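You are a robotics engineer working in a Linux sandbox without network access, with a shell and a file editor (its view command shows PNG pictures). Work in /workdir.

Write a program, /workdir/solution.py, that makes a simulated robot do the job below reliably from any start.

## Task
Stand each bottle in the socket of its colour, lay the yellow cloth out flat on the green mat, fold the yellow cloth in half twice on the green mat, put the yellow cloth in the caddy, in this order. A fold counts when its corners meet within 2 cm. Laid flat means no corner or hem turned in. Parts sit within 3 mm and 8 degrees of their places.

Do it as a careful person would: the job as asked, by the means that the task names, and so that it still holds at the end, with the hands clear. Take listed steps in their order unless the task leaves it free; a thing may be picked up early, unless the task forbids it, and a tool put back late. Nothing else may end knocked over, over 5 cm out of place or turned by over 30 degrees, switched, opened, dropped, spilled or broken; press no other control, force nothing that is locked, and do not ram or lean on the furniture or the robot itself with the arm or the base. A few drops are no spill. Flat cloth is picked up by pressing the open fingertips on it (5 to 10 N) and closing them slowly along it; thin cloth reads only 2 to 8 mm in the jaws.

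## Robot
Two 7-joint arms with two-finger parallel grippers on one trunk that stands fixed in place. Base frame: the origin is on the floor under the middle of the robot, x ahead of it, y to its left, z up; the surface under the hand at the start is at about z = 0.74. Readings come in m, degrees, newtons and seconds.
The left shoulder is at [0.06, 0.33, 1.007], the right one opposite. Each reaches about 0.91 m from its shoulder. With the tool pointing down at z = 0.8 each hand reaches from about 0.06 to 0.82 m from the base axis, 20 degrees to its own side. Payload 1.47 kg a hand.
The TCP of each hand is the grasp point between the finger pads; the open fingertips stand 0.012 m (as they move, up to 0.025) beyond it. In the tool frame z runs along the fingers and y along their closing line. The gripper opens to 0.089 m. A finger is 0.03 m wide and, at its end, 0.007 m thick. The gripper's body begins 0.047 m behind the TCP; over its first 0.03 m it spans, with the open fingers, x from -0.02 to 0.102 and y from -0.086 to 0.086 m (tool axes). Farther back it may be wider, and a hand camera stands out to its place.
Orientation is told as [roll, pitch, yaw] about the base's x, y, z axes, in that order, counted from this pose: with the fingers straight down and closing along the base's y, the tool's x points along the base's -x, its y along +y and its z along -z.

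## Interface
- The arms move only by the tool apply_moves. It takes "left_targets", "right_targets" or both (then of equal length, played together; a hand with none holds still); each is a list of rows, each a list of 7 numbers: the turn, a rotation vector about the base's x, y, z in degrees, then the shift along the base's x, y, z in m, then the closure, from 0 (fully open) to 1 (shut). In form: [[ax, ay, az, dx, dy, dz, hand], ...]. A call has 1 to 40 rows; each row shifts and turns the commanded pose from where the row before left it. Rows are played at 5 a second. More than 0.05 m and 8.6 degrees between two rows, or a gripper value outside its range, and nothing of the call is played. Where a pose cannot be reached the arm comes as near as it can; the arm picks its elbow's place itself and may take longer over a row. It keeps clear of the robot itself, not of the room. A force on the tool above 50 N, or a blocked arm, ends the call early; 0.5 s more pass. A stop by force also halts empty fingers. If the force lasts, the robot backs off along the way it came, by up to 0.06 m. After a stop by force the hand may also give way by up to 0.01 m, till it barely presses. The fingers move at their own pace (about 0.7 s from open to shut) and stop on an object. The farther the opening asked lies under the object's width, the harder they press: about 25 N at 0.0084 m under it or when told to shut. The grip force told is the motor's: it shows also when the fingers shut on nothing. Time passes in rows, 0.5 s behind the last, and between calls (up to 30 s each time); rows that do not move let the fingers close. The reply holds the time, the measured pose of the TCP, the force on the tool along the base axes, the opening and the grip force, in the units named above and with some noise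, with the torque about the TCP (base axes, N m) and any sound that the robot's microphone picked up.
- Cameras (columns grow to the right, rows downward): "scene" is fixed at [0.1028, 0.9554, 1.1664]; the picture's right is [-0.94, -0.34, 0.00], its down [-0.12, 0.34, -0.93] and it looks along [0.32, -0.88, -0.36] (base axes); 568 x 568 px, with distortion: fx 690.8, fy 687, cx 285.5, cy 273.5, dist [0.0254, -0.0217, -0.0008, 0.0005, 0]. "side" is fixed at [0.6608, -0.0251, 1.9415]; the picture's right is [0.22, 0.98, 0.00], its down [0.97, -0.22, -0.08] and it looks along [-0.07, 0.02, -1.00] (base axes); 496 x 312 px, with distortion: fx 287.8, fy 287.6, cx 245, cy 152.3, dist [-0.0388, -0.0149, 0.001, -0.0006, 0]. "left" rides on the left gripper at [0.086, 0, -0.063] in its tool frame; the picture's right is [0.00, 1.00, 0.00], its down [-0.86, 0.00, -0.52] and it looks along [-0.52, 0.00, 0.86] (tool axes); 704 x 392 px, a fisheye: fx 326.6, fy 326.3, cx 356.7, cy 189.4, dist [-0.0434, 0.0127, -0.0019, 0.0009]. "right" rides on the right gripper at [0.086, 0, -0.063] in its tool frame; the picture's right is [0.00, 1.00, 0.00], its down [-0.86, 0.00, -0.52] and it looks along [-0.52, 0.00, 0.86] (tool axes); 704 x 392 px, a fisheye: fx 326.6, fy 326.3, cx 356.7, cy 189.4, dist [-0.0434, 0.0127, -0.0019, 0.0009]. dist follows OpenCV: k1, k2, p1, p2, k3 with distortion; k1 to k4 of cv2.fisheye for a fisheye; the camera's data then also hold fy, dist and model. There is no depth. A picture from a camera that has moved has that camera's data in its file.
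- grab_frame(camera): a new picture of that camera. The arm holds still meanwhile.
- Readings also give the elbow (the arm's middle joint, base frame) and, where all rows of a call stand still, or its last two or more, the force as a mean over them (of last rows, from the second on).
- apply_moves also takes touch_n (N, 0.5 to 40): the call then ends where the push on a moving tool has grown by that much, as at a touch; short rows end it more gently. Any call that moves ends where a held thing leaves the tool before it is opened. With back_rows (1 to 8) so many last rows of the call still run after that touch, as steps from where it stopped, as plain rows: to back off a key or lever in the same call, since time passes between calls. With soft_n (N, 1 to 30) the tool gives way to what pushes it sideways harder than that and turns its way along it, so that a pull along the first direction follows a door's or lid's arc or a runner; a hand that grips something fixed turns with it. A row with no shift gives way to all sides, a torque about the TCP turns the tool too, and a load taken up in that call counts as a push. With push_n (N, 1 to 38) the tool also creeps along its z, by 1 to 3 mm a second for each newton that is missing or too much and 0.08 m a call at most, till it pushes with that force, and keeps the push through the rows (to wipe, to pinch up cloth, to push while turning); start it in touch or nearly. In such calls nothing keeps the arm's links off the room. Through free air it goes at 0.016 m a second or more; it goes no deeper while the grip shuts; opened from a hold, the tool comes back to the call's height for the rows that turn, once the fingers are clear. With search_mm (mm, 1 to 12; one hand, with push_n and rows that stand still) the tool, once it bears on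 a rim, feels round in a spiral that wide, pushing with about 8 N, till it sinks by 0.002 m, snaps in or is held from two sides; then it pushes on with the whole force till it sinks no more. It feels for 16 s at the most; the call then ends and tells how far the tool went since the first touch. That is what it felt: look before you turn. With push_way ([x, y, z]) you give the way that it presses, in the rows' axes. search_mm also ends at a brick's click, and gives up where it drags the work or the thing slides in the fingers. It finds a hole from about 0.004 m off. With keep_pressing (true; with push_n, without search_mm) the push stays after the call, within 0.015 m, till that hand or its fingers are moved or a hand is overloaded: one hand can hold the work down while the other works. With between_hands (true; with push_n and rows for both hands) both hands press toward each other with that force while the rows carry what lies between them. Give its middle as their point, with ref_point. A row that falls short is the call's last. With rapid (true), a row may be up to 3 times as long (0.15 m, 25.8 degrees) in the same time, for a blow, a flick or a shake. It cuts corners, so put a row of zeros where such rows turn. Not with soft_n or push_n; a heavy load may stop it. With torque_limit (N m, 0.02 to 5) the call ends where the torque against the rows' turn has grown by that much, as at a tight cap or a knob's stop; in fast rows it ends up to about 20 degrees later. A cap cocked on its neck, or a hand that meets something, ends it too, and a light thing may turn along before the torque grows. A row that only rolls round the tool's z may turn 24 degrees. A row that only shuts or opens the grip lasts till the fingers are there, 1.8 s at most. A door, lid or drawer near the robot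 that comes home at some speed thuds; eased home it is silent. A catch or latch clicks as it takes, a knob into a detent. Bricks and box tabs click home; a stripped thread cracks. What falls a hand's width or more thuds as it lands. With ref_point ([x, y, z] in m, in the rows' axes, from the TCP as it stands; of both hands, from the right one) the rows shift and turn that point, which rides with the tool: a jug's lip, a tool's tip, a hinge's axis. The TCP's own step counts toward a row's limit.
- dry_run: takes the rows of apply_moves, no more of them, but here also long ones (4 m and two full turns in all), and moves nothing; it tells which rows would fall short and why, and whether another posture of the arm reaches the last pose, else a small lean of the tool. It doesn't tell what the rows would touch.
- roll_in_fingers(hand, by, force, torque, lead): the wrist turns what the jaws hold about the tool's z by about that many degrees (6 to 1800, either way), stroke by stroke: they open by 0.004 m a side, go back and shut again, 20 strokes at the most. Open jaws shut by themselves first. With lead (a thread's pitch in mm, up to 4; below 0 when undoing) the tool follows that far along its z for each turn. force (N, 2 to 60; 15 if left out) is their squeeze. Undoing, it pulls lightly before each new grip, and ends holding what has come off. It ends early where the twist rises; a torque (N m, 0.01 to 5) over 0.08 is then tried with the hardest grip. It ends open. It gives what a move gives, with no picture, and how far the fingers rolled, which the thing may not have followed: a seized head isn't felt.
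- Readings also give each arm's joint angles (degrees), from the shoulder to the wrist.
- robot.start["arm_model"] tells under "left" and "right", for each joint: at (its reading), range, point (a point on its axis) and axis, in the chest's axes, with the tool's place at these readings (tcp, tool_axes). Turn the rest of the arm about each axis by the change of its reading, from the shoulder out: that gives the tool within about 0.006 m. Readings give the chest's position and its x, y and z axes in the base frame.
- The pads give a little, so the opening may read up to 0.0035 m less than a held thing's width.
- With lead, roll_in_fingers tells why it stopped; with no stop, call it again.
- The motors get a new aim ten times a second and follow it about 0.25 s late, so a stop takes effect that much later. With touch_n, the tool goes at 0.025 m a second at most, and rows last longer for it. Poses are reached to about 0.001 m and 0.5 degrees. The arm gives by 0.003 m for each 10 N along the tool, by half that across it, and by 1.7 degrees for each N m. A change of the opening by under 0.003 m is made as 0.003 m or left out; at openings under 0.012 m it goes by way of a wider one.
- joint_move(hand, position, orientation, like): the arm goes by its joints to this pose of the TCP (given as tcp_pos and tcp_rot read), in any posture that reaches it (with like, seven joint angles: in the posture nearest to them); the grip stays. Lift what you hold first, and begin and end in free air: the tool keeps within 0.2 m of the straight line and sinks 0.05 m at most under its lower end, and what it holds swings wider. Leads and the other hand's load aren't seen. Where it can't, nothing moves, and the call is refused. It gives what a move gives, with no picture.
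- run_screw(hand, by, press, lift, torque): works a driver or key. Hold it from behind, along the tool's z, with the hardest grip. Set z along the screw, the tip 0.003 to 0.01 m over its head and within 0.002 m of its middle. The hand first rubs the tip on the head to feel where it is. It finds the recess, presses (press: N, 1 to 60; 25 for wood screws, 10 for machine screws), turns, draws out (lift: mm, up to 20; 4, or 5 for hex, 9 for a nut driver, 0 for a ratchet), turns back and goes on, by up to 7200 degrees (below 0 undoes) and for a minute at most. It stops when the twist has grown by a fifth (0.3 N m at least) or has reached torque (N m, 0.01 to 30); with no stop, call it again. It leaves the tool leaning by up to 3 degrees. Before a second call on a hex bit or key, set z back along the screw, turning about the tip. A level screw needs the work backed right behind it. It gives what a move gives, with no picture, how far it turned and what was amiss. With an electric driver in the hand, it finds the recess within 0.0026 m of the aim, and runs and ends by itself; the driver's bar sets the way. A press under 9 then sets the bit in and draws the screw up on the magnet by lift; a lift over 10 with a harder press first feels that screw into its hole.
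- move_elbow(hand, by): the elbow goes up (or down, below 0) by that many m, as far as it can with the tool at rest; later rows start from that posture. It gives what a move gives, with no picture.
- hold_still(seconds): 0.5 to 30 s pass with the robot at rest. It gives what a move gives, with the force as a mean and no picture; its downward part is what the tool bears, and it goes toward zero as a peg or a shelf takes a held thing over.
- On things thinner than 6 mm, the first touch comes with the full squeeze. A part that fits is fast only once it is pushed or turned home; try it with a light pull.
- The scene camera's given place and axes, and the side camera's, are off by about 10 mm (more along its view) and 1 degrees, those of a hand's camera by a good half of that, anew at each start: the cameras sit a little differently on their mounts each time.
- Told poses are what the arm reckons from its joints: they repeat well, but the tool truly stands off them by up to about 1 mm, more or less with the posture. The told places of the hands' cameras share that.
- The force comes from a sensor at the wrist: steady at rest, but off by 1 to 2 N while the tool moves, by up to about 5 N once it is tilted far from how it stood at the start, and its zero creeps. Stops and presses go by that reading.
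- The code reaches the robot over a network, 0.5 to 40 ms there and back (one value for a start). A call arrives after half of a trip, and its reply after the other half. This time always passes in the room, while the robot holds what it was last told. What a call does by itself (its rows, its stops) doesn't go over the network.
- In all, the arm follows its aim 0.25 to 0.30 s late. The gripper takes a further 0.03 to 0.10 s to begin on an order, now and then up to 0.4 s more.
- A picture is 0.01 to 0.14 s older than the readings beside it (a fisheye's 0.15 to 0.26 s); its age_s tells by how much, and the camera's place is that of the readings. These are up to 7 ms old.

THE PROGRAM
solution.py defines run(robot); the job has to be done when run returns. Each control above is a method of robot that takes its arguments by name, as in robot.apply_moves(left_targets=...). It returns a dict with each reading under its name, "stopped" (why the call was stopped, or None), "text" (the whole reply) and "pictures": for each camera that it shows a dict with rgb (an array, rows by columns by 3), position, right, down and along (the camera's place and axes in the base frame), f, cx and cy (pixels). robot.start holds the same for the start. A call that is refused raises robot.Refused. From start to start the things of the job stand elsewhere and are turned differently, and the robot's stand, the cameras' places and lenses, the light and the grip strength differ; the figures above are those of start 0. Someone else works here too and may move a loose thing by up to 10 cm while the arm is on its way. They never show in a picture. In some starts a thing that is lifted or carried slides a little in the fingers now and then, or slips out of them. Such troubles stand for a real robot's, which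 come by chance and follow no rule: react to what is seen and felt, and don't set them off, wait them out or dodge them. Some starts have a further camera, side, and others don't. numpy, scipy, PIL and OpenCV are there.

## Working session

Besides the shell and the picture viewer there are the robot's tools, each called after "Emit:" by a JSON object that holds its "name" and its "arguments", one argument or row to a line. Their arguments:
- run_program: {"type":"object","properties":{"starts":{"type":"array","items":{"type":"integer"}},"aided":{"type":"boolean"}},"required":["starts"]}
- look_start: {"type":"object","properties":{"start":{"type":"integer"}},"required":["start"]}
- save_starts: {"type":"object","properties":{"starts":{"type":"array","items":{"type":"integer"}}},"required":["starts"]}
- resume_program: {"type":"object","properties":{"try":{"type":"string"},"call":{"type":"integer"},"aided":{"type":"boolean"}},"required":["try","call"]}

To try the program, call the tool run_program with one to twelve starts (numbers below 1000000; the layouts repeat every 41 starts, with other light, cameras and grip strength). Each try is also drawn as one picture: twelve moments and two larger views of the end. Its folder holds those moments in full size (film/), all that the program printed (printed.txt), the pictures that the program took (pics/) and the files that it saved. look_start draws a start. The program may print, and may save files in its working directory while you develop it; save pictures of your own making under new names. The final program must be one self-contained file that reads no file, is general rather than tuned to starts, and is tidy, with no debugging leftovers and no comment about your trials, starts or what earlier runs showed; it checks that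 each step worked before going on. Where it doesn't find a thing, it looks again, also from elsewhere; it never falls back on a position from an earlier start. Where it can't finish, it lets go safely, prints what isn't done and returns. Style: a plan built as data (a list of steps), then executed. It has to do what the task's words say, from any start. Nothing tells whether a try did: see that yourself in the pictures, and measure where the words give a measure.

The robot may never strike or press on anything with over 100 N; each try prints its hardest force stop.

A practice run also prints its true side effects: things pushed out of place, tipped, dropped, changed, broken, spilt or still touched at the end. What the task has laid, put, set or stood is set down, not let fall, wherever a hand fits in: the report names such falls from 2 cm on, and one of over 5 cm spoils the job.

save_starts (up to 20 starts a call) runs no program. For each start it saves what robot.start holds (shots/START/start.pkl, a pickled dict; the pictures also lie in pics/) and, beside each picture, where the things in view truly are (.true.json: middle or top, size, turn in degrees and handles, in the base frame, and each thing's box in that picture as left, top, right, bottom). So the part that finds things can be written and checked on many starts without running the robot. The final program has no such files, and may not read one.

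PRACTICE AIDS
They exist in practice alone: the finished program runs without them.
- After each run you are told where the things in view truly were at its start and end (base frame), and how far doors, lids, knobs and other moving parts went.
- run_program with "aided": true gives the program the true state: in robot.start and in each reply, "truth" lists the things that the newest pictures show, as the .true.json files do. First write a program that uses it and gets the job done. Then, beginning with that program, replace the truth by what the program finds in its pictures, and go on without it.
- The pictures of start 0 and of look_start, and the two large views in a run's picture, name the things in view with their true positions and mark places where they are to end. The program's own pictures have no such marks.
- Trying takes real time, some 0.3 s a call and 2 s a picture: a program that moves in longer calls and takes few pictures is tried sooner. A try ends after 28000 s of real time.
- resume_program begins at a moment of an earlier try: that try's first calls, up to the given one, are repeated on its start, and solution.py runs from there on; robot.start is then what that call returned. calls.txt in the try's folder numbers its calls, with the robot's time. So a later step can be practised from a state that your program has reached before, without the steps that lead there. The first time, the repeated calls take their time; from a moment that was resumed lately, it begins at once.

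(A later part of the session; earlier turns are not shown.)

Emit:
{"name": "run_program", "arguments": {
  "starts": [144,145,146,147,148,149,150,151,152,153,154,155],
  "aided": true
}}

```text
start 144: the program ran to its end; ended at 741 s after 396 calls; force stops 0; side effects: none; picture: runs/143_start144/film.png
truly, at the start (base frame, m): bike wash bottle middle [0.368, -0.117, 0.803], turned -110.0 degrees; wet lube bottle middle [0.36, -0.039, 0.799], turned -97.0 degrees; chain cleaner bottle middle [0.37, 0.035, 0.798], turned -84.0 degrees; dry lube bottle middle [0.472, 0.037, 0.799], turned -70.0 degrees; frame polish bottle middle [0.465, -0.035, 0.794], turned -70.0 degrees; tyre sealant bottle middle [0.474, -0.115, 0.801], turned -70.0 degrees; yellow cloth middle [0.471, 0.305, 0.762], its own corners [[0.522, 0.188, 0.741], [0.461, 0.289, 0.741], [0.351, 0.377, 0.741], [0.548, 0.327, 0.745]], 26% lying open; green mat top [0.56, 0.125, 0.74], turned -90.0 degrees; caddy top [0.425, -0.041, 0.744], turned -90.0 degrees; folded red jersey middle [0.455, -0.375, 0.771], turned -89.0 degrees; care caddy middle [0.46, -0.075, 0.755], turned -90.0 degrees; folded red jersey middle [0.465, -0.371, 0.75], turned -91.0 degrees
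truly, at the end (base frame, m): bike wash bottle middle [0.571, 0.043, 0.803], turned -110.0 degrees; wet lube bottle middle [0.57, -0.033, 0.799], turned -101.0 degrees; chain cleaner bottle middle [0.569, -0.111, 0.798], turned -85.0 degrees; dry lube bottle middle [0.569, -0.195, 0.799], turned -70.0 degrees; frame polish bottle middle [0.475, -0.195, 0.794], turned -70.0 degrees; tyre sealant bottle middle [0.374, -0.195, 0.801], turned -70.0 degrees; yellow cloth middle [0.568, 0.305, 0.745], its own corners [[0.661, 0.363, 0.748], [0.651, 0.354, 0.741], [0.654, 0.351, 0.742], [0.654, 0.343, 0.752]], 27% lying open; green mat top [0.56, 0.125, 0.74], turned -90.0 degrees; caddy top [0.425, -0.041, 0.744], turned -90.0 degrees; new bearing middle [0.588, 0.613, 0.762], turned -90.0 degrees; scrap tin middle [0.675, 0.575, 0.754], turned -90.0 degrees; care caddy middle [0.46, -0.075, 0.755], turned -90.0 degrees; red junior jersey middle [0.773, 0.349, 0.772], its own corners (two of the hem, then the upper outer ends) [[0.694, 0.345, 0.741], [0.766, 0.353, 0.741], [0.822, 0.251, 0.741], [0.718, 0.426, 0.741]], the middle of its top edge [0.857, 0.327, 0.745], 21% lying open; short black stem middle [0.78, 0.623, 0.778], turned 0.0 degrees
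# look 24 stand_bottle A0.28 |0.26 z 1 1 1 5 t238
# TROUBLE flatten the fingers missed the cloth t255
# look 26 spread(2,0) A0.30 |0.30 z 1 1 1 1 t270
# look 28 spread(2,0?) A0.48 |0.47 z 19 3 12 1 t315
# look 30 spread(2,1) A0.90 |0.86 z 8 16 25 11 t356
# look 32 spread(1?,0) A1.01 box 305 310 312 317 f16 s13 |0.98 z 13 13 1 1 d 290 298 417 438 t395
# look 34 draw A1.02 box 310 312 316 317 f17 s14 |0.98 z 14 17 1 1 d 288 304 420 441 t410
# look 36 iron A1.03 box 311 311 314 318 f9 s7 |0.99 z 13 8 1 1 d 296 302 429 438 t435
# look 38 draw A1.03 box 312 314 315 315 f13 s7 |1.00 z 8 14 1 1 d 300 306 431 443 t464
# look 40 pull_square A1.04 box 314 315 315 316 f18 s7 |1.00 z 7 22 1 1 d 297 301 430 440 t488
# TROUBLE flatten the fingers missed the cloth t515
# look 42 spread(2,3) A1.02 box 307 313 314 316 f18 s1 |0.98 z 7 23 4 1 d 295 295 405 437 t537
# look 44 draw A1.03 box 312 312 313 316 f18 s2 |0.98 z 7 23 3 1 d 297 303 420 441 t561
# look 46 iron A1.04 box 312 314 315 316 f8 s3 |1.00 z 7 19 3 1 d 304 308 432 441 t581
# look 48 fold_first A0.53 box 158 159 316 317 f9 s1 |0.53 z 1 1 16 4 d 6 16 xy 5 7 t614
# look 50 turn_strip A0.53 box 157 158 317 318 f6 s1 ax-19 r10 |0.51 z 1 1 16 4 d 7 17 xy 6 7 t644
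# pinched 6.0 from 50
# pinched 2.9 from 50
# lifted share 0.00 z 67 66
# pinched 3.6 from 50
# look 53 fold_second A0.27 box 159 159 159 163 f12 s1 |0.26 z 19 1 7 15 D21 -2,-1 -3,6 2,3 2,-9 t705
# look 55 even_out A0.27 box 157 160 164 168 f20 s4 |0.27 z 8 1 2 12 D22 3,12 -4,0 0,-2 2,-10 t741
Not done: lay the cloth out flat
Not done: pull the cloth square
Not done: fold the cloth in half
Not done: turn the folded strip
Not done: fold the cloth in half again
Not done: even out the corners
Not done: put the cloth in the caddy
Not done: put the caddy back in its place
# real 1386

start 145: the program ran to its end; ended at 815 s after 436 calls; force stops 0; side effects: none; picture: runs/143_start145/film.png
truly, at the start (base frame, m): bike wash bottle middle [0.409, 0.133, 0.803], turned 163.0 degrees; wet lube bottle middle [0.487, 0.145, 0.799], turned 175.0 degrees; chain cleaner bottle middle [0.561, 0.138, 0.798], turned -172.0 degrees; dry lube bottle middle [0.567, 0.036, 0.799], turned -158.0 degrees; frame polish bottle middle [0.495, 0.04, 0.794], turned -158.0 degrees; tyre sealant bottle middle [0.416, 0.028, 0.801], turned -158.0 degrees; yellow cloth middle [0.445, 0.326, 0.759], its own corners [[0.469, 0.197, 0.741], [0.472, 0.33, 0.741], [0.335, 0.42, 0.741], [0.556, 0.359, 0.741]], 32% lying open; green mat top [0.51, 0.125, 0.74], turned -90.0 degrees; caddy top [0.488, 0.08, 0.744], turned -178.0 degrees; care caddy middle [0.455, 0.043, 0.755], turned -178.0 degrees; folded red jersey middle [0.405, -0.375, 0.771], turned -89.0 degrees; folded red jersey middle [0.415, -0.37, 0.75], turned -91.0 degrees; red junior jersey middle [0.723, 0.35, 0.772], its own corners (two of the hem, then the upper outer ends) [[0.644, 0.345, 0.741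], [0.716, 0.353, 0.741], [0.772, 0.251, 0.741], [0.668, 0.426, 0.741]], the middle of its top edge [0.807, 0.327, 0.745], 21% lying open
truly, at the end (base frame, m): bike wash bottle middle [0.584, -0.162, 0.803], turned 164.0 degrees; wet lube bottle middle [0.508, -0.165, 0.799], turned 177.0 degrees; chain cleaner bottle middle [0.43, -0.171, 0.798], turned -170.0 degrees; dry lube bottle middle [0.345, -0.176, 0.799], turned -157.0 degrees; frame polish bottle middle [0.34, -0.08, 0.794], turned -157.0 degrees; tyre sealant bottle middle [0.334, 0.018, 0.801], turned -156.0 degrees; yellow cloth middle [0.442, 0.322, 0.751], its own corners [[0.319, 0.266, 0.755], [0.565, 0.35, 0.768], [0.555, 0.319, 0.769], [0.33, 0.265, 0.744]], 37% lying open; green mat top [0.51, 0.125, 0.74], turned -90.0 degrees; caddy top [0.491, -0.022, 0.744], turned -176.0 degrees; new bearing middle [0.538, 0.613, 0.762], turned -90.0 degrees; care caddy middle [0.459, -0.059, 0.755], turned -176.0 degrees; scrap tin middle [0.625, 0.575, 0.754], turned -90.0 degrees
# look 24 stand_bottle A0.32 |0.32 z 1 1 1 1 t236
# look 28 make_room A0.32 |0.32 z 1 1 1 1 t265
# look 30 spread(3,2) A1.01 box 306 309 315 318 f24 s16 |0.97 z 1 2 3 22 d 277 288 391 444 t317
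# look 32 draw A1.03 box 311 314 316 317 f24 s13 |0.99 z 1 3 2 22 d 281 293 396 449 t339
# look 34 iron A1.04 box 313 314 316 318 f14 s9 |1.00 z 1 3 2 25 d 300 305 421 449 t361
# look 36 iron A1.05 box 309 316 317 319 f4 s11 |1.00 z 1 3 2 18 d 310 313 435 449 t381
# look 38 draw A1.04 box 312 313 317 319 f3 s11 |1.00 z 1 3 1 18 d 312 313 436 450 t405
# look 40 pull_square A1.03 box 307 309 316 318 f4 s12 |0.99 z 1 3 1 17 d 309 311 440 442 t421
# look 42 pull_square A1.04 box 312 312 315 316 f3 s8 |0.99 z 1 3 1 18 d 311 313 436 449 t438
# look 44 fold_first A0.53 box 158 160 316 318 f4 s0 |0.50 z 2 4 1 1 d 2 5 xy 2 4 t480
# look 46 turn_strip A0.53 box 155 159 318 318 f3 s1 ax-18 r13 |0.52 z 2 4 1 1 d 3 5 xy 3 4 t501
# pinched 7.1 from 50
# pinched 5.9 from 50
# TROUBLE fold_second an arm fell short of its way t529
# look 48 fold_second A0.52 box 156 159 311 316 f5 s1 |0.51 z 2 7 1 1 d 2 7 xy 2 3 t542
# pinched 7.1 from 50
# pinched 2.8 from 53
# TROUBLE fold_second an arm fell short of its way t569
# look 50 fold_second A0.51 box 156 158 305 315 f7 s10 |0.50 z 2 7 1 1 d 3 6 xy 2 3 t582
# pinched 6.8 from 50
# pinched 4.3 from 48
# TROUBLE fold_second an arm fell short of its way t608
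# look 52 fold_second A0.50 box 152 160 300 313 f13 s14 |0.49 z 2 3 1 1 d 2 3 xy 2 2 t619
# TROUBLE shake_out the fingers missed the cloth t632
# TROUBLE unfold the fingers missed the cloth t632
# TROUBLE flatten the fingers missed the cloth t632
# look 54 shake_out A0.51 |0.50 z 2 3 1 1 t639
# look 56 spread(0?,2?) A0.51 |0.50 z 9 3 1 1 t691
# look 58 spread(0,2) A0.51 |0.50 z 1 12 10 9 t739
# look 60 spread(3?,1?) A0.53 |0.52 z 1 1 1 1 t781
# look 62 shake_out A0.36 |0.37 z 15 28 29 4 t815
Not done: lay the cloth out flat
Not done: pull the cloth square
Not done: fold the cloth in half
Not done: turn the folded strip
Not done: fold the cloth in half again
Not done: even out the corners
Not done: put the cloth in the caddy
Not done: put the caddy back in its place
# real 1561

start 146: the program ran to its end; ended at 754 s after 404 calls; force stops 0; side effects: none; picture: runs/143_start146/film.png
truly, at the start (base frame, m): bike wash bottle middle [0.544, 0.064, 0.803], turned 65.0 degrees; wet lube bottle middle [0.545, -0.015, 0.799], turned 78.0 degrees; chain cleaner bottle middle [0.528, -0.088, 0.798], turned 91.0 degrees; dry lube bottle middle [0.427, -0.08, 0.799], turned 105.0 degrees; frame polish bottle middle [0.44, -0.009, 0.794], turned 105.0 degrees; tyre sealant bottle middle [0.439, 0.071, 0.801], turned 105.0 degrees; yellow cloth middle [0.495, 0.326, 0.759], its own corners [[0.513, 0.183, 0.741], [0.522, 0.33, 0.741], [0.385, 0.42, 0.741], [0.606, 0.359, 0.741]], 32% lying open; green mat top [0.56, 0.125, 0.74], turned -90.0 degrees; caddy top [0.481, -0.007, 0.744], turned 85.0 degrees; care caddy middle [0.449, 0.03, 0.755], turned 85.0 degrees; folded red jersey middle [0.455, -0.375, 0.771], turned -89.0 degrees; folded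 red jersey middle [0.465, -0.37, 0.75], turned -91.0 degrees
truly, at the end (base frame, m): bike wash bottle middle [0.328, -0.182, 0.803], turned 66.0 degrees; wet lube bottle middle [0.335, -0.107, 0.799], turned 77.0 degrees; chain cleaner bottle middle [0.344, -0.029, 0.798], turned 91.0 degrees; dry lube bottle middle [0.352, 0.053, 0.799], turned 104.0 degrees; frame polish bottle middle [0.446, 0.045, 0.794], turned 104.0 degrees; tyre sealant bottle middle [0.546, 0.035, 0.801], turned 104.0 degrees; yellow cloth middle [0.496, 0.35, 0.741], its own corners [[0.649, 0.188, 0.741], [0.648, 0.493, 0.753], [0.342, 0.51, 0.741], [0.34, 0.202, 0.758]], 100% lying open; green mat top [0.56, 0.125, 0.74], turned -90.0 degrees; caddy top [0.481, -0.113, 0.744], turned 84.0 degrees; new bearing middle [0.588, 0.613, 0.762], turned -90.0 degrees; scrap tin middle [0.675, 0.575, 0.754], turned -90.0 degrees; care caddy middle [0.45, -0.076, 0.755], turned 84.0 degrees
# TROUBLE stand_bottle the green bottle slid in the fingers t218
# look 26 stand_bottle A0.32 |0.32 z 1 1 1 1 t253
# look 30 make_room A0.32 |0.32 z 1 1 1 1 t283
# look 32 spread(3,2?) A1.02 box 309 310 316 316 f15 s8 |0.98 z 1 3 1 24 d 295 301 416 445 t325
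# look 34 draw A1.03 box 313 313 314 318 f13 s8 |1.00 z 1 3 1 21 d 301 307 423 448 t339
# look 36 iron A1.04 box 313 313 316 318 f4 s7 |1.00 z 1 3 1 16 d 310 312 435 448 t364
# look 38 draw A1.04 box 312 313 317 318 f4 s6 |1.00 z 1 3 1 15 d 311 312 435 450 t380
# look 40 pull_square A1.04 box 312 313 317 318 f4 s9 |1.00 z 1 3 1 15 d 310 314 441 444 t395
# look 42 pull_square A1.03 box 310 312 314 315 f3 s8 |0.99 z 1 3 1 15 d 310 311 434 449 t410
# look 44 fold_first A0.53 box 157 160 314 320 f5 s0 |0.53 z 2 4 1 1 d 4 4 xy 3 4 t438
# look 46 turn_strip A0.53 box 158 159 313 317 f6 s0 ax-18 r13 |0.52 z 2 5 1 1 d 4 5 xy 4 4 t465
# pinched 3.6 from 50
# pinched 7.7 from 50
# lifted share 0.00 z 67 74
# pinched 4.8 from 50
# look 49 fold_second A0.32 box 166 177 181 193 f44 s12 |0.32 z 3 1 3 1 D49 -10,-19 22,15 2,23 -14,-18 t525
# look 51 shake_out A0.18 |0.20 z 10 5 1 13 t555
# TROUBLE flatten the fingers missed the cloth t576
# look 53 spread(2?,0) A0.21 |0.21 z 14 5 1 11 t595
# look 55 spread(2?,0) A0.47 |0.47 z 8 1 9 24 t648
# look 57 spread(1,0) A1.02 box 306 312 313 315 f21 s3 |0.98 z 1 20 1 19 d 287 295 400 442 t708
# look 59 draw A1.03 box 312 313 315 317 f22 s0 |0.99 z 1 20 1 17 d 294 298 407 446 t732
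# look 61 iron A1.05 box 311 314 318 318 f10 s1 |1.00 z 1 13 1 18 d 305 307 424 445 t753
Not done: lay the cloth out flat
Not done: pull the cloth square
Not done: fold the cloth in half
Not done: turn the folded strip
Not done: fold the cloth in half again
Not done: even out the corners
Not done: put the cloth in the caddy
Not done: put the caddy back in its place
# real 1465

start 147: the program ran to its end; ended at 680 s after 341 calls; force stops 0; side effects: none; picture: runs/143_start147/film.png
truly, at the start (base frame, m): bike wash bottle middle [0.418, -0.117, 0.803], turned -110.0 degrees; wet lube bottle middle [0.41, -0.039, 0.799], turned -97.0 degrees; chain cleaner bottle middle [0.42, 0.035, 0.798], turned -84.0 degrees; dry lube bottle middle [0.522, 0.037, 0.799], turned -70.0 degrees; frame polish bottle middle [0.515, -0.035, 0.794], turned -70.0 degrees; tyre sealant bottle middle [0.524, -0.115, 0.801], turned -70.0 degrees; yellow cloth middle [0.504, 0.279, 0.759], its own corners [[0.547, 0.14, 0.741], [0.555, 0.294, 0.745], [0.376, 0.384, 0.741], [0.564, 0.262, 0.757]], 29% lying open; green mat top [0.61, 0.125, 0.74], turned -90.0 degrees; caddy top [0.475, -0.041, 0.744], turned -90.0 degrees; folded red jersey middle [0.505, -0.374, 0.771], turned -89.0 degrees; folded red jersey middle [0.515, -0.37, 0.75], turned -91.0 degrees; care caddy middle [0.51, -0.075, 0.755], turned -90.0 degrees
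truly, at the end (base frame, m): bike wash bottle middle [0.619, 0.043, 0.803], turned -110.0 degrees; wet lube bottle middle [0.619, -0.032, 0.799], turned -97.0 degrees; chain cleaner bottle middle [0.619, -0.11, 0.798], turned -84.0 degrees; dry lube bottle middle [0.621, -0.194, 0.799], turned -70.0 degrees; frame polish bottle middle [0.525, -0.194, 0.794], turned -70.0 degrees; tyre sealant bottle middle [0.424, -0.194, 0.801], turned -70.0 degrees; yellow cloth middle [0.47, -0.041, 0.748], its own corners [[0.378, 0.002, 0.745], [0.399, 0.035, 0.75], [0.396, 0.036, 0.753], [0.398, 0.034, 0.754]], 27% lying open; green mat top [0.61, 0.125, 0.74], turned -90.0 degrees; caddy top [0.475, -0.041, 0.744], turned -90.0 degrees; folded red jersey middle [0.505, -0.374, 0.771], turned -89.0 degrees; care caddy middle [0.51, -0.075, 0.755], turned -90.0 degrees; folded red jersey middle [0.515, -0.37, 0.75], turned -91.0 degrees
# TROUBLE survey stopped in row 3 (right hand): the arm was blocked (forearm on something outside); the commanded pose is now the measured one []
# look 29 stand_bottle A0.30 |0.29 z 1 5 1 17 t268
# look 31 spread(2,0?) A0.52 |0.51 z 1 1 11 2 t312
# look 33 spread(2,1) A0.90 |0.87 z 1 20 8 4 t349
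# look 35 spread(1?,0) A1.02 box 309 312 313 317 f24 s4 |0.98 z 1 14 6 3 d 294 294 412 435 t389
# look 37 draw A1.03 box 309 315 315 318 f22 s8 |0.99 z 1 14 4 2 d 293 297 415 439 t404
# look 39 iron A1.04 box 313 315 315 317 f16 s4 |0.98 z 1 13 4 2 d 300 302 424 439 t428
# look 41 iron A1.05 box 314 314 316 317 f5 s4 |1.00 z 1 10 4 2 d 307 311 434 446 t459
# look 43 draw A1.04 box 312 313 315 319 f6 s4 |0.98 z 1 10 4 2 d 307 311 434 448 t478
# look 45 fold_first A0.53 box 157 159 317 318 f3 s3 |0.50 z 7 9 13 7 d 8 10 xy 8 9 t510
# look 47 turn_strip A0.53 box 156 159 316 320 f6 s2 ax-18 r6 |0.51 z 6 8 12 6 d 9 11 xy 9 10 t536
# pinched 7.2 from 50
# pinched 6.1 from 50
# lifted share 0.00 z 63 64
# pinched 4.3 from 50
# look 50 fold_second A0.27 box 158 159 160 160 f6 s2 |0.26 z 8 6 8 9 D17 -9,0 -1,2 7,-2 3,-1 t585
# look 52 even_out A0.27 box 157 161 161 165 f8 s1 |0.27 z 1 5 6 8 D17 -6,7 -1,0 6,-3 2,-4 t617
# shut 11.5
# shut 11.2
# shut 10.4
# shut 3.2
# look 56 stow A0.29 box 155 163 164 175 f18 s2 |0.27 z 5 10 13 14 D39 -6,-28 3,10 0,10 3,9 t679
# real 1250

start 148: the program ran to its end; ended at 818 s after 404 calls; force stops 0; side effects: none; picture: runs/143_start148/film.png
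truly, at the start (base frame, m): bike wash bottle middle [0.368, -0.117, 0.803], turned -110.0 degrees; wet lube bottle middle [0.36, -0.039, 0.799], turned -97.0 degrees; chain cleaner bottle middle [0.37, 0.035, 0.798], turned -84.0 degrees; dry lube bottle middle [0.472, 0.037, 0.799], turned -70.0 degrees; frame polish bottle middle [0.465, -0.035, 0.794], turned -70.0 degrees; tyre sealant bottle middle [0.474, -0.115, 0.801], turned -70.0 degrees; yellow cloth middle [0.536, 0.301, 0.763], its own corners [[0.57, 0.178, 0.741], [0.564, 0.311, 0.741], [0.433, 0.429, 0.741], [0.601, 0.29, 0.745]], 26% lying open; green mat top [0.56, 0.125, 0.74], turned -90.0 degrees; caddy top [0.425, -0.041, 0.744], turned -90.0 degrees; folded red jersey middle [0.455, -0.375, 0.771], turned -89.0 degrees; folded red jersey middle [0.465, -0.37, 0.75], turned -91.0 degrees; care caddy middle [0.46, -0.075, 0.755], turned -90.0 degrees
truly, at the end (base frame, m): bike wash bottle middle [0.569, 0.044, 0.803], turned -110.0 degrees; wet lube bottle middle [0.57, -0.032, 0.799], turned -97.0 degrees; chain cleaner bottle middle [0.57, -0.11, 0.798], turned -84.0 degrees; dry lube bottle middle [0.57, -0.194, 0.799], turned -70.0 degrees; frame polish bottle middle [0.476, -0.195, 0.794], turned -70.0 degrees; tyre sealant bottle middle [0.374, -0.194, 0.801], turned -70.0 degrees; yellow cloth middle [0.463, 0.314, 0.742], its own corners [[0.309, 0.471, 0.741], [0.605, 0.454, 0.759], [0.619, 0.162, 0.741], [0.311, 0.161, 0.755]], 98% lying open; green mat top [0.56, 0.125, 0.74], turned -90.0 degrees; caddy top [0.425, -0.041, 0.744], turned -90.0 degrees; new bearing middle [0.588, 0.613, 0.762], turned -90.0 degrees; care caddy middle [0.46, -0.075, 0.755], turned -90.0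 degrees; scrap tin middle [0.675, 0.575, 0.754], turned -90.0 degrees
# look 24 stand_bottle A0.25 |0.26 z 1 1 1 5 t237
# TROUBLE flatten the cloth slipped from the fingers t266
# look 26 spread(2,3) A0.41 |0.37 z 1 1 1 3 t281
# look 28 spread(2,1?) A0.94 box 279 311 315 328 f52 s44 |0.91 z 1 2 16 1 d 181 268 310 432 t317
# look 30 spread(3,0) A1.02 box 306 313 313 317 f22 s1 |0.97 z 10 1 1 19 d 286 289 410 429 t353
# look 32 draw A1.04 box 315 315 317 317 f21 s2 |0.98 z 10 1 1 19 d 288 294 415 436 t368
# look 34 iron A1.05 box 315 315 316 316 f6 s3 |1.00 z 6 1 1 17 d 309 310 439 443 t401
# look 36 fold_first A0.53 box 157 160 316 319 f7 s1 |0.51 z 1 3 3 1 d 4 4 xy 3 4 t438
# look 38 turn_strip A0.52 box 157 158 316 317 f7 s1 ax-15 r14 |0.52 z 1 3 3 1 d 4 5 xy 3 4 t461
# pinched 5.2 from 50
# pinched 2.9 from 50
# lifted share 0.00 z 68 73
# pinched 3.6 from 50
# look 41 fold_second A0.27 box 158 158 159 161 f4 s2 |0.26 z 15 10 3 1 D15 -3,-1 1,-3 1,0 0,3 t511
# look 43 even_out A0.27 box 156 159 161 162 f5 s1 |0.27 z 13 7 1 1 D13 1,4 1,-4 0,-1 -2,1 t544
# shut 6.0
# look 47 stow A0.29 box 155 158 159 190 f14 s4 |0.27 z 10 9 6 5 D34 -14,-20 2,6 4,8 8,6 t598
# look 49 shake_out A0.27 |0.28 z 20 3 1 1 t634
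# look 51 spread(0,2?) A0.44 |0.43 z 2 3 2 24 t678
# look 53 spread(0,1) A0.86 |0.83 z 20 15 1 17 t734
# look 55 spread(1?,2) A1.01 box 307 308 313 318 f18 s8 |0.97 z 1 16 1 17 d 292 292 410 430 t792
# look 57 draw A1.03 box 310 314 317 319 f19 s8 |0.98 z 1 19 1 15 d 293 297 415 438 t817
Not done: lay the cloth out flat
Not done: pull the cloth square
Not done: fold the cloth in half
Not done: turn the folded strip
Not done: fold the cloth in half again
Not done: even out the corners
Not done: put the cloth in the caddy
Not done: put the caddy back in its place
# real 1662

start 149: the program ran to its end; ended at 632 s after 317 calls; force stops 0; side effects: none; picture: runs/143_start149/film.png
truly, at the start (base frame, m): bike wash bottle middle [0.418, -0.117, 0.803], turned -110.0 degrees; wet lube bottle middle [0.41, -0.039, 0.799], turned -97.0 degrees; chain cleaner bottle middle [0.42, 0.035, 0.798], turned -84.0 degrees; dry lube bottle middle [0.522, 0.037, 0.799], turned -70.0 degrees; frame polish bottle middle [0.515, -0.035, 0.794], turned -70.0 degrees; tyre sealant bottle middle [0.524, -0.115, 0.801], turned -70.0 degrees; yellow cloth middle [0.551, 0.304, 0.762], its own corners [[0.589, 0.194, 0.741], [0.553, 0.303, 0.741], [0.472, 0.349, 0.745], [0.585, 0.292, 0.746]], 22% lying open; green mat top [0.61, 0.125, 0.74], turned -90.0 degrees; caddy top [0.475, -0.041, 0.744], turned -90.0 degrees; care caddy middle [0.51, -0.075, 0.755], turned -90.0 degrees; folded red jersey middle [0.505, -0.374, 0.771], turned -89.0 degrees; folded red jersey middle [0.515, -0.37, 0.75], turned -91.0 degrees
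truly, at the end (base frame, m): bike wash bottle middle [0.619, 0.043, 0.803], turned -110.0 degrees; wet lube bottle middle [0.619, -0.033, 0.799], turned -97.0 degrees; chain cleaner bottle middle [0.619, -0.111, 0.798], turned -84.0 degrees; dry lube bottle middle [0.619, -0.194, 0.799], turned -70.0 degrees; frame polish bottle middle [0.524, -0.195, 0.794], turned -70.0 degrees; tyre sealant bottle middle [0.425, -0.194, 0.801], turned -70.0 degrees; yellow cloth middle [0.466, -0.025, 0.748], its own corners [[0.383, 0.043, 0.754], [0.39, 0.046, 0.753], [0.39, 0.048, 0.746], [0.394, 0.044, 0.745]], 26% lying open; green mat top [0.61, 0.125, 0.74], turned -90.0 degrees; caddy top [0.475, -0.041, 0.744], turned -90.0 degrees; folded red jersey middle [0.505, -0.374, 0.771], turned -89.0 degrees; care caddy middle [0.51, -0.075, 0.755], turned -90.0 degrees; folded red jersey middle [0.515, -0.37, 0.75], turned -91.0 degrees
# look 24 stand_bottle A0.21 |0.22 z 1 1 5 6 t245
# look 26 spread(2?,0) A0.50 |0.51 z 1 1 8 1 t293
# look 28 spread(2?,1) A0.81 |0.78 z 1 19 1 1 t333
# look 30 spread(3,0) A1.02 box 308 309 315 320 f23 s3 |0.97 z 12 1 5 19 d 287 291 402 428 t372
# look 32 draw A1.04 box 312 314 316 319 f23 s4 |0.99 z 14 1 4 19 d 288 297 411 432 t386
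# look 34 iron A1.05 box 312 314 317 320 f6 s6 |1.00 z 7 1 4 14 d 310 312 439 443 t433
# look 36 pull_square A1.03 box 312 313 313 314 f6 s7 |1.00 z 8 1 4 14 d 307 310 433 446 t448
# look 38 fold_first A0.53 box 158 159 313 317 f8 s6 |0.49 z 1 3 11 3 d 6 8 xy 2 6 t477
# look 40 turn_strip A0.53 box 156 160 314 318 f5 s1 ax-17 r6 |0.51 z 1 3 12 3 d 6 9 xy 3 6 t501
# pinched 3.8 from 50
# pinched 2.8 from 50
# lifted share 0.00 z 70 73
# pinched 7.7 from 50
# look 43 fold_second A0.27 box 158 158 158 160 f5 s0 |0.27 z 16 12 6 5 D13 -4,-1 1,-5 3,3 0,4 t551
# look 45 even_out A0.27 box 158 159 162 162 f10 s2 |0.27 z 9 8 2 1 D14 1,7 6,-4 -1,-3 -5,0 t583
# shut 4.9
# look 49 stow A0.27 box 153 159 159 169 f13 s8 |0.26 z 14 13 6 5 D14 -5,-4 0,1 0,3 5,0 t632
# real 1341

start 150: the program ran to its end; ended at 650 s after 349 calls; force stops 0; side effects: none; picture: runs/143_start150/film.png
truly, at the start (base frame, m): bike wash bottle middle [0.515, 0.075, 0.803], turned 72.0 degrees; wet lube bottle middle [0.525, -0.002, 0.799], turned 85.0 degrees; chain cleaner bottle middle [0.518, -0.077, 0.798], turned 98.0 degrees; dry lube bottle middle [0.416, -0.082, 0.799], turned 112.0 degrees; frame polish bottle middle [0.42, -0.01, 0.794], turned 112.0 degrees; tyre sealant bottle middle [0.409, 0.07, 0.801], turned 112.0 degrees; yellow cloth middle [0.495, 0.326, 0.759], its own corners [[0.518, 0.191, 0.744], [0.522, 0.33, 0.741], [0.385, 0.42, 0.741], [0.606, 0.359, 0.741]], 32% lying open; green mat top [0.56, 0.125, 0.74], turned -90.0 degrees; caddy top [0.46, -0.003, 0.744], turned 92.0 degrees; folded red jersey middle [0.455, -0.375, 0.771], turned -89.0 degrees; folded red jersey middle [0.465, -0.37, 0.75], turned -91.0 degrees; care caddy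 middle [0.424, 0.03, 0.755], turned 92.0 degrees
truly, at the end (base frame, m): bike wash bottle middle [0.318, -0.092, 0.803], turned 72.0 degrees; wet lube bottle middle [0.315, -0.017, 0.799], turned 85.0 degrees; chain cleaner bottle middle [0.313, 0.062, 0.798], turned 98.0 degrees; dry lube bottle middle [0.309, 0.146, 0.799], turned 111.0 degrees; frame polish bottle middle [0.404, 0.149, 0.794], turned 112.0 degrees; tyre sealant bottle middle [0.504, 0.153, 0.801], turned 112.0 degrees; yellow cloth middle [0.495, 0.326, 0.759], its own corners [[0.518, 0.191, 0.744], [0.522, 0.33, 0.741], [0.385, 0.42, 0.741], [0.606, 0.359, 0.741]], 32% lying open; green mat top [0.56, 0.125, 0.74], turned -90.0 degrees; caddy top [0.46, -0.003, 0.744], turned 92.0 degrees; care caddy middle [0.424, 0.03, 0.755], turned 92.0 degrees; folded red jersey middle [0.455, -0.375, 0.771], turned -89.0 degrees; folded red jersey middle [0.465, -0.37, 0.75], turned -91.0 degrees
# TROUBLE survey a bottle is not to be seen ['red', 'purple', 'blue', 'orange', 'green']
# TROUBLE survey a bottle is not to be seen ['red', 'purple', 'blue', 'orange', 'green']
# TROUBLE survey a bottle is not to be seen ['red', 'purple', 'blue', 'orange', 'green']
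# TROUBLE stand_bottle the white bottle is not where it was t380
# TROUBLE survey a bottle is not to be seen ['red', 'purple', 'blue', 'orange', 'green']
# TROUBLE survey a bottle is not to be seen ['red', 'purple', 'blue', 'orange', 'green']
# TROUBLE stand_bottle the white bottle is not where it was t497
# TROUBLE survey a bottle is not to be seen ['red', 'purple', 'blue', 'orange', 'green']
# TROUBLE survey a bottle is not to be seen ['red', 'purple', 'blue', 'orange', 'green']
# TROUBLE survey a bottle is not to be seen ['red', 'purple', 'blue', 'orange', 'green']
# TROUBLE survey a bottle is not to be seen ['red', 'purple', 'blue', 'orange', 'green']
Not done: stand each bottle in its socket
Not done: make room for the cloth
Not done: lay the cloth out flat
Not done: pull the cloth square
Not done: fold the cloth in half
Not done: turn the folded strip
Not done: fold the cloth in half again
Not done: even out the corners
Not done: put the cloth in the caddy
Not done: put the caddy back in its place
# real 759

start 151: the program ran to its end; ended at 501 s after 246 calls; force stops 0; side effects: none; picture: runs/143_start151/film.png
truly, at the start (base frame, m): bike wash bottle middle [0.418, -0.117, 0.803], turned -110.0 degrees; wet lube bottle middle [0.41, -0.039, 0.799], turned -97.0 degrees; chain cleaner bottle middle [0.42, 0.035, 0.798], turned -84.0 degrees; dry lube bottle middle [0.522, 0.037, 0.799], turned -70.0 degrees; frame polish bottle middle [0.515, -0.035, 0.794], turned -70.0 degrees; tyre sealant bottle middle [0.524, -0.115, 0.801], turned -70.0 degrees; yellow cloth middle [0.542, 0.258, 0.759], its own corners [[0.574, 0.118, 0.741], [0.546, 0.258, 0.741], [0.428, 0.382, 0.741], [0.631, 0.272, 0.741]], 31% lying open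; green mat top [0.61, 0.125, 0.74], turned -90.0 degrees; caddy top [0.475, -0.041, 0.744], turned -90.0 degrees; folded red jersey middle [0.505, -0.375, 0.771], turned -89.0 degrees; folded red jersey middle [0.515, -0.371, 0.75], turned -91.0 degrees; care caddy middle [0.51, -0.075, 0.755], turned -90.0 degrees
truly, at the end (base frame, m): bike wash bottle middle [0.62, 0.044, 0.803], turned -106.0 degrees; wet lube bottle middle [0.621, -0.033, 0.799], turned -97.0 degrees; chain cleaner bottle middle [0.619, -0.111, 0.798], turned -84.0 degrees; dry lube bottle middle [0.62, -0.195, 0.799], turned -70.0 degrees; frame polish bottle middle [0.524, -0.195, 0.794], turned -70.0 degrees; tyre sealant bottle middle [0.426, -0.195, 0.801], turned -69.0 degrees; yellow cloth middle [0.465, -0.03, 0.75], its own corners [[0.391, 0.043, 0.751], [0.392, 0.042, 0.749], [0.403, 0.045, 0.745], [0.388, -0.002, 0.756]], 26% lying open; green mat top [0.61, 0.125, 0.74], turned -90.0 degrees; caddy top [0.475, -0.041, 0.744], turned -90.0 degrees; folded red jersey middle [0.505, -0.375, 0.771], turned -89.0 degrees; care caddy middle [0.51, -0.075, 0.755], turned -90.0 degrees; folded red jersey middle [0.515, -0.371, 0.75], turned -91.0 degrees
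# look 24 stand_bottle A0.30 |0.31 z 1 1 1 1 t247
# look 26 spread(2,3) A1.01 box 310 311 312 313 f9 s16 |0.98 z 2 11 10 7 d 298 299 419 442 t289
# look 28 pull_square A1.04 box 313 314 315 317 f6 s0 |1.00 z 2 10 9 7 d 306 306 436 441 t302
# look 30 fold_first A0.53 box 157 159 316 316 f7 s3 |0.51 z 7 13 1 1 d 7 13 xy 4 5 t335
# look 32 turn_strip A0.53 box 156 160 314 318 f6 s5 ax-15 r7 |0.52 z 6 13 1 1 d 6 13 xy 3 6 t362
# pinched 5.2 from 50
# pinched 6.0 from 50
# lifted share 0.00 z 66 51
# pinched 1.5 from 50
# look 35 fold_second A0.27 box 157 157 162 162 f8 s0 |0.26 z 10 11 1 14 D38 10,2 6,4 7,7 -23,-13 t415
# look 37 even_out A0.27 box 155 161 162 166 f12 s6 |0.27 z 3 4 1 14 D33 10,-1 5,2 5,3 -20,-3 t447
# shut 11.6
# shut 3.2
# look 41 stow A0.27 box 148 150 169 171 f15 s2 |0.26 z 11 9 5 16 D51 -6,10 -5,9 5,15 5,-34 t500
# real 838

start 152: the program ran to its end; ended at 796 s after 412 calls; force stops 0; side effects: none; picture: runs/143_start152/film.png
truly, at the start (base frame, m): bike wash bottle middle [0.368, -0.117, 0.803], turned -110.0 degrees; wet lube bottle middle [0.36, -0.039, 0.799], turned -97.0 degrees; chain cleaner bottle middle [0.37, 0.035, 0.798], turned -84.0 degrees; dry lube bottle middle [0.472, 0.037, 0.799], turned -70.0 degrees; frame polish bottle middle [0.465, -0.035, 0.794], turned -70.0 degrees; tyre sealant bottle middle [0.474, -0.115, 0.801], turned -70.0 degrees; yellow cloth middle [0.501, 0.314, 0.763], its own corners [[0.51, 0.164, 0.748], [0.514, 0.322, 0.741], [0.409, 0.4, 0.753], [0.539, 0.301, 0.757]], 19% lying open; green mat top [0.56, 0.125, 0.74], turned -90.0 degrees; caddy top [0.425, -0.041, 0.744], turned -90.0 degrees; folded red jersey middle [0.455, -0.375, 0.771], turned -89.0 degrees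; folded red jersey middle [0.465, -0.37, 0.75], turned -91.0 degrees; care caddy middle [0.46, -0.075, 0.755], turned -90.0 degrees; red junior jersey middle [0.773, 0.35, 0.772], its own corners (two of the hem, then the upper outer ends) [[0.694, 0.345, 0.741], [0.766, 0.354, 0.741], [0.822, 0.251, 0.741], [0.718, 0.426, 0.741]], the middle of its top edge [0.857, 0.327, 0.745], 21% lying open
truly, at the end (base frame, m): bike wash bottle middle [0.57, 0.043, 0.803], turned -109.0 degrees; wet lube bottle middle [0.57, -0.032, 0.799], turned -97.0 degrees; chain cleaner bottle middle [0.57, -0.112, 0.798], turned -84.0 degrees; dry lube bottle middle [0.569, -0.196, 0.799], turned -70.0 degrees; frame polish bottle middle [0.475, -0.196, 0.794], turned -70.0 degrees; tyre sealant bottle middle [0.376, -0.195, 0.801], turned -70.0 degrees; yellow cloth middle [0.558, 0.286, 0.745], its own corners [[0.376, 0.365, 0.744], [0.65, 0.451, 0.764], [0.539, 0.204, 0.747], [0.529, 0.093, 0.753]], 67% lying open; green mat top [0.56, 0.125, 0.74], turned -90.0 degrees; caddy top [0.425, -0.041, 0.744], turned -90.0 degrees; new bearing middle [0.588, 0.613, 0.762], turned -90.0 degrees; care caddy middle [0.46, -0.075, 0.755], turned -90.0 degrees; scrap tin middle [0.675, 0.575, 0.754], turned -90.0 degrees
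# look 24 stand_bottle A0.18 |0.19 z 8 1 13 17 t255
# look 26 spread(2?,0) A0.50 |0.50 z 13 1 36 1 t314
# look 28 spread(1,0) A1.00 box 302 310 313 316 f14 s15 |0.97 z 17 13 6 1 d 291 291 410 435 t368
# look 30 draw A1.03 box 309 312 313 320 f15 s10 |0.99 z 16 13 5 1 d 293 297 417 440 t393
# look 32 iron A1.03 box 308 313 315 318 f8 s9 |1.00 z 2 16 5 1 d 305 310 430 450 t425
# look 34 pull_square A1.04 box 312 313 316 318 f8 s7 |1.00 z 2 16 5 1 d 305 310 438 445 t442
# look 36 fold_first A0.51 box 141 165 311 321 f8 s10 |0.49 z 4 1 8 5 d 5 11 xy 5 8 t487
# look 38 shake_out A0.41 |0.41 z 1 8 8 22 t519
# look 40 spread(3?,0?) A0.82 |0.80 z 1 11 1 12 t567
# look 42 spread(0?,1?) A0.84 |0.81 z 2 8 1 12 t616
# look 44 spread(3,2) A1.02 box 309 311 314 316 f8 s5 |0.97 z 5 11 14 2 d 298 302 429 437 t666
# look 46 fold_first A0.54 box 153 168 316 318 f13 s5 |0.53 z 10 14 1 9 d 5 41 xy 5 39 t715
# look 48 shake_out A0.35 |0.34 z 28 1 1 14 t745
# look 50 spread(1,0?) A0.70 |0.67 z 4 24 7 13 t796
Not done: lay the cloth out flat
Not done: pull the cloth square
Not done: fold the cloth in half
Not done: turn the folded strip
Not done: fold the cloth in half again
Not done: even out the corners
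Not done: put the cloth in the caddy
Not done: put the caddy back in its place
# real 1497

start 153: the program ran to its end; ended at 732 s after 400 calls; force stops 0; side effects: none; picture: runs/143_start153/film.png
truly, at the start (base frame, m): bike wash bottle middle [0.318, -0.117, 0.803], turned -110.0 degrees; wet lube bottle middle [0.31, -0.039, 0.799], turned -97.0 degrees; chain cleaner bottle middle [0.32, 0.035, 0.798], turned -84.0 degrees; dry lube bottle middle [0.422, 0.037, 0.799], turned -70.0 degrees; frame polish bottle middle [0.415, -0.035, 0.794], turned -70.0 degrees; tyre sealant bottle middle [0.424, -0.115, 0.801], turned -70.0 degrees; yellow cloth middle [0.439, 0.303, 0.76], its own corners [[0.471, 0.171, 0.741], [0.439, 0.299, 0.741], [0.338, 0.405, 0.741], [0.525, 0.337, 0.741]], 26% lying open; green mat top [0.51, 0.125, 0.74], turned -90.0 degrees; caddy top [0.375, -0.041, 0.744], turned -90.0 degrees; folded red jersey middle [0.405, -0.375, 0.771], turned -89.0 degrees; folded red jersey middle [0.415, -0.37, 0.75], turned -91.0 degrees; care caddy middle [0.41, -0.075, 0.755], turned -90.0 degrees; red junior jersey middle [0.723, 0.35, 0.772], its own corners (two of the hem, then the upper outer ends) [[0.644, 0.345, 0.741], [0.716, 0.353, 0.741], [0.772, 0.251, 0.741], [0.668, 0.426, 0.741]], the middle of its top edge [0.807, 0.327, 0.745], 21% lying open
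truly, at the end (base frame, m): bike wash bottle middle [0.52, 0.043, 0.803], turned -109.0 degrees; wet lube bottle middle [0.52, -0.032, 0.799], turned -97.0 degrees; chain cleaner bottle middle [0.52, -0.112, 0.798], turned -84.0 degrees; dry lube bottle middle [0.519, -0.195, 0.799], turned -70.0 degrees; frame polish bottle middle [0.424, -0.195, 0.794], turned -70.0 degrees; tyre sealant bottle middle [0.325, -0.194, 0.801], turned -70.0 degrees; yellow cloth middle [0.45, 0.298, 0.741], its own corners [[0.612, 0.449, 0.748], [0.596, 0.142, 0.746], [0.286, 0.149, 0.744], [0.298, 0.463, 0.741]], 99% lying open; green mat top [0.51, 0.125, 0.74], turned -90.0 degrees; caddy top [0.375, -0.041, 0.744], turned -90.0 degrees; new bearing middle [0.538, 0.613, 0.762], turned -90.0 degrees; care caddy middle [0.41, -0.075, 0.755], turned -90.0 degrees; scrap tin middle [0.625, 0.575, 0.754], turned -90.0 degrees; red junior jersey middle [0.723, 0.35, 0.772], its own corners (two of the hem, then the upper outer ends) [[0.644, 0.345, 0.741], [0.716, 0.353, 0.741], [0.772, 0.251, 0.741], [0.668, 0.426, 0.741]], the middle of its top edge [0.807, 0.327, 0.745], 21% lying open
# look 24 stand_bottle A0.26 |0.26 z 1 1 1 1 t242
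# look 26 spread(2,3) A1.01 box 303 308 316 317 f13 s15 |0.97 z 1 1 5 2 d 293 297 424 431 t294
# look 28 draw A1.03 box 309 314 316 316 f13 s13 |0.99 z 1 1 3 2 d 298 307 432 438 t313
# look 30 iron A1.03 box 311 312 314 315 f7 s16 |0.99 z 1 1 1 2 d 308 311 429 451 t332
# look 32 pull_square A1.03 box 307 313 315 316 f7 s12 |0.99 z 1 1 1 2 d 311 312 441 442 t353
# look 34 pull_square A1.02 box 309 310 314 314 f3 s14 |0.98 z 1 1 1 2 d 310 312 433 451 t370
# look 36 pull_square A1.03 box 311 313 314 315 f5 s7 |0.99 z 1 1 1 2 d 311 312 441 444 t393
# look 38 fold_first A0.53 box 158 158 314 317 f3 s3 |0.53 z 3 6 4 1 d 3 5 xy 2 4 t430
# look 40 turn_strip A0.53 box 158 159 315 318 f4 s3 ax-18 r12 |0.52 z 3 6 5 1 d 3 4 xy 2 4 t452
# pinched 2.4 from 50
# pinched 4.9 from 50
# TROUBLE fold_second an arm fell short of its way t480
# look 42 fold_second A0.51 box 155 160 305 310 f5 s6 |0.50 z 8 6 5 1 d 4 11 xy 4 8 t493
# pinched 2.4 from 50
# pinched 3.5 from 53
# TROUBLE fold_second an arm fell short of its way t519
# look 44 fold_second A0.50 box 154 162 296 307 f5 s11 |0.49 z 6 6 5 1 d 5 15 xy 4 14 t532
# look 46 shake_out A0.27 |0.28 z 1 3 7 25 t565
# look 48 spread(0?,3?) A0.54 |0.53 z 1 3 9 2 t615
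# look 50 spread(0,1) A1.00 box 309 309 310 314 f20 s16 |0.96 z 10 13 5 1 d 292 297 414 436 t661
# look 52 draw A1.03 box 312 314 315 317 f20 s13 |0.99 z 9 13 3 1 d 292 304 420 442 t680
# look 54 iron A1.03 box 309 314 316 316 f7 s11 |1.00 z 8 6 3 1 d 307 309 431 449 t711
# look 56 pull_square A1.04 box 313 314 314 315 f10 s7 |0.99 z 8 6 4 1 d 307 310 438 443 t731
Not done: pull the cloth square
Not done: fold the cloth in half
Not done: turn the folded strip
Not done: fold the cloth in half again
Not done: even out the corners
Not done: put the cloth in the caddy
Not done: put the caddy back in its place
# real 1310

start 154: the program ran to its end; ended at 639 s after 346 calls; force stops 0; side effects: none; picture: runs/143_start154/film.png
truly, at the start (base frame, m): bike wash bottle middle [0.368, -0.167, 0.803], turned -110.0 degrees; wet lube bottle middle [0.36, -0.089, 0.799], turned -97.0 degrees; chain cleaner bottle middle [0.37, -0.015, 0.798], turned -84.0 degrees; dry lube bottle middle [0.472, -0.013, 0.799], turned -70.0 degrees; frame polish bottle middle [0.465, -0.085, 0.794], turned -70.0 degrees; tyre sealant bottle middle [0.474, -0.165, 0.801], turned -70.0 degrees; yellow cloth middle [0.47, 0.241, 0.759], its own corners [[0.528, 0.127, 0.743], [0.452, 0.228, 0.741], [0.334, 0.302, 0.741], [0.565, 0.264, 0.741]], 29% lying open; green mat top [0.56, 0.075, 0.74], turned -90.0 degrees; caddy top [0.425, -0.091, 0.744], turned -90.0 degrees; folded red jersey middle [0.455, -0.425, 0.771], turned -89.0 degrees; folded red jersey middle [0.465, -0.42, 0.75], turned -91.0 degrees; care caddy middle [0.46, -0.125, 0.755], turned -90.0 degrees
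truly, at the end (base frame, m): bike wash bottle middle [0.569, -0.007, 0.803], turned -110.0 degrees; wet lube bottle middle [0.571, -0.083, 0.799], turned -96.0 degrees; chain cleaner bottle middle [0.571, -0.162, 0.798], turned -84.0 degrees; dry lube bottle middle [0.569, -0.245, 0.799], turned -70.0 degrees; frame polish bottle middle [0.475, -0.246, 0.794], turned -70.0 degrees; tyre sealant bottle middle [0.375, -0.244, 0.801], turned -70.0 degrees; yellow cloth middle [0.419, -0.077, 0.748], its own corners [[0.34, -0.005, 0.75], [0.344, -0.002, 0.749], [0.345, -0.002, 0.746], [0.344, -0.007, 0.745]], 26% lying open; green mat top [0.56, 0.075, 0.74], turned -90.0 degrees; caddy top [0.425, -0.091, 0.744], turned -90.0 degrees; care caddy middle [0.46, -0.125, 0.755], turned -90.0 degrees; folded red jersey middle [0.455, -0.425, 0.771], turned -89.0 degrees; folded red jersey middle [0.465, -0.42, 0.75], turned -91.0 degrees
# look 24 stand_bottle A0.31 |0.29 z 3 1 1 1 t260
# look 26 spread(2?,3) A0.67 |0.65 z 3 1 1 1 t299
# look 28 spread(3,0) A1.02 box 311 312 313 315 f22 s15 |0.98 z 5 1 1 1 d 296 296 411 445 t341
# look 30 draw A1.03 box 314 314 314 316 f13 s14 |0.99 z 5 1 1 1 d 302 310 426 448 t356
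# look 32 iron A1.04 box 314 314 316 317 f5 s10 |1.00 z 4 1 1 1 d 311 313 439 447 t378
# look 34 pull_square A1.04 box 314 314 314 314 f3 s10 |1.00 z 3 2 1 1 d 312 313 442 446 t397
# look 36 pull_square A1.03 box 310 310 314 316 f3 s9 |0.99 z 3 2 1 1 d 313 313 438 448 t417
# look 38 pull_square A1.04 box 314 314 315 316 f4 s4 |1.00 z 3 1 1 1 d 313 313 443 445 t432
# look 40 fold_first A0.53 box 158 158 316 317 f5 s0 |0.53 z 1 4 10 8 d 3 3 xy 1 2 t475
# look 42 turn_strip A0.53 box 158 159 316 317 f5 s0 ax-18 r13 |0.52 z 1 4 11 8 d 3 4 xy 1 3 t495
# pinched 5.7 from 50
# pinched 2.7 from 50
# lifted share 0.00 z 77 72
# pinched 4.5 from 50
# look 45 fold_second A0.27 box 156 159 159 166 f8 s4 |0.27 z 8 6 4 2 D9 -3,-3 4,-2 1,2 -2,2 t556
# look 47 even_out A0.27 box 158 161 161 163 f10 s1 |0.27 z 4 1 2 1 D11 3,4 6,-3 -4,-1 -5,0 t588
# shut 5.1
# look 51 stow A0.28 box 155 161 161 169 f12 s2 |0.26 z 10 9 6 5 D7 -3,-2 0,2 1,2 2,-3 t639
# real 1138

start 155: the program ran to its end; ended at 649 s after 335 calls; force stops 0; side effects: none; picture: runs/143_start155/film.png
truly, at the start (base frame, m): bike wash bottle middle [0.335, -0.055, 0.803], turned -105.0 degrees; wet lube bottle middle [0.322, 0.022, 0.799], turned -93.0 degrees; chain cleaner bottle middle [0.326, 0.096, 0.798], turned -80.0 degrees; dry lube bottle middle [0.428, 0.106, 0.799], turned -66.0 degrees; frame polish bottle middle [0.426, 0.033, 0.794], turned -66.0 degrees; tyre sealant bottle middle [0.441, -0.046, 0.801], turned -66.0 degrees; yellow cloth middle [0.447, 0.279, 0.76], its own corners [[0.474, 0.159, 0.743], [0.475, 0.278, 0.741], [0.329, 0.368, 0.741], [0.548, 0.287, 0.741]], 31% lying open; green mat top [0.51, 0.075, 0.74], turned -90.0 degrees; caddy top [0.387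, 0.024, 0.744], turned -86.0 degrees; folded red jersey middle [0.405, -0.425, 0.771], turned -89.0 degrees; folded red jersey middle [0.415, -0.42, 0.75], turned -91.0 degrees; care caddy middle [0.424, -0.007, 0.755], turned -86.0 degrees; red junior jersey middle [0.723, 0.3, 0.772], its own corners (two of the hem, then the upper outer ends) [[0.644, 0.295, 0.741], [0.716, 0.303, 0.741], [0.772, 0.201, 0.741], [0.668, 0.376, 0.741]], the middle of its top edge [0.807, 0.277, 0.745], 21% lying open
truly, at the end (base frame, m): bike wash bottle middle [0.523, 0.002, 0.803], turned -105.0 degrees; wet lube bottle middle [0.531, -0.072, 0.799], turned -92.0 degrees; chain cleaner bottle middle [0.537, -0.151, 0.798], turned -78.0 degrees; dry lube bottle middle [0.544, -0.234, 0.799], turned -64.0 degrees; frame polish bottle middle [0.451, -0.242, 0.794], turned -66.0 degrees; tyre sealant bottle middle [0.351, -0.251, 0.801], turned -66.0 degrees; yellow cloth middle [0.441, 0.303, 0.743], its own corners [[0.331, 0.424, 0.757], [0.607, 0.318, 0.748], [0.608, 0.316, 0.747], [0.338, 0.422, 0.741]], 50% lying open; green mat top [0.51, 0.075, 0.74], turned -90.0 degrees; caddy top [0.387, -0.093, 0.744], turned -85.0 degrees; new bearing middle [0.538, 0.563, 0.762], turned -90.0 degrees; scrap tin middle [0.625, 0.525, 0.754], turned -90.0 degrees; care caddy middle [0.425, -0.124, 0.755], turned -85.0 degrees; short black stem middle [0.73, 0.573, 0.778], turned 0.0 degrees
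# look 24 stand_bottle A0.31 |0.31 z 3 1 1 1 t238
# look 28 make_room A0.31 |0.31 z 3 1 1 1 t273
# TROUBLE flatten the cloth slipped from the fingers t293
# look 30 spread(2,3) A0.40 |0.40 z 1 2 1 1 t311
# look 32 spread(3?,1?) A0.51 |0.50 z 1 5 4 1 t356
# look 34 spread(1,2) A0.76 |0.73 z 1 12 1 1 t401
# look 36 spread(2,3) A1.01 box 306 308 312 319 f21 s2 |0.97 z 1 1 1 1 d 295 298 420 434 t445
# look 38 draw A1.03 box 313 314 315 317 f13 s1 |0.99 z 1 1 1 1 d 301 305 431 439 t471
# look 40 fold_first A0.53 box 158 159 314 317 f12 s2 |0.50 z 23 8 7 16 d 2 10 xy 1 8 t509
# look 42 turn_strip A0.53 box 157 159 316 318 f5 s6 ax-18 r12 |0.52 z 23 8 7 15 d 2 10 xy 2 6 t535
# pinched 6.0 from 50
# pinched 2.8 from 50
# TROUBLE fold_second an arm fell short of its way t561
# look 44 fold_second A0.52 box 157 160 310 318 f5 s15 |0.50 z 20 8 7 11 d 2 12 xy 2 9 t572
# pinched 5.3 from 50
# pinched 2.8 from 53
# TROUBLE fold_second an arm fell short of its way t599
# look 46 fold_second A0.51 box 153 163 301 314 f6 s25 |0.49 z 17 8 7 3 d 2 19 xy 2 13 t610
# pinched 4.4 from 50
# pinched 6.4 from 48
# TROUBLE fold_second an arm fell short of its way t635
# look 48 fold_second A0.51 box 156 160 306 313 f8 s15 |0.50 z 17 8 7 1 d 2 18 xy 2 7 t648
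Not done: fold the cloth in half again
Not done: even out the corners
Not done: put the cloth in the caddy
Not done: put the caddy back in its place
# real 1243
```

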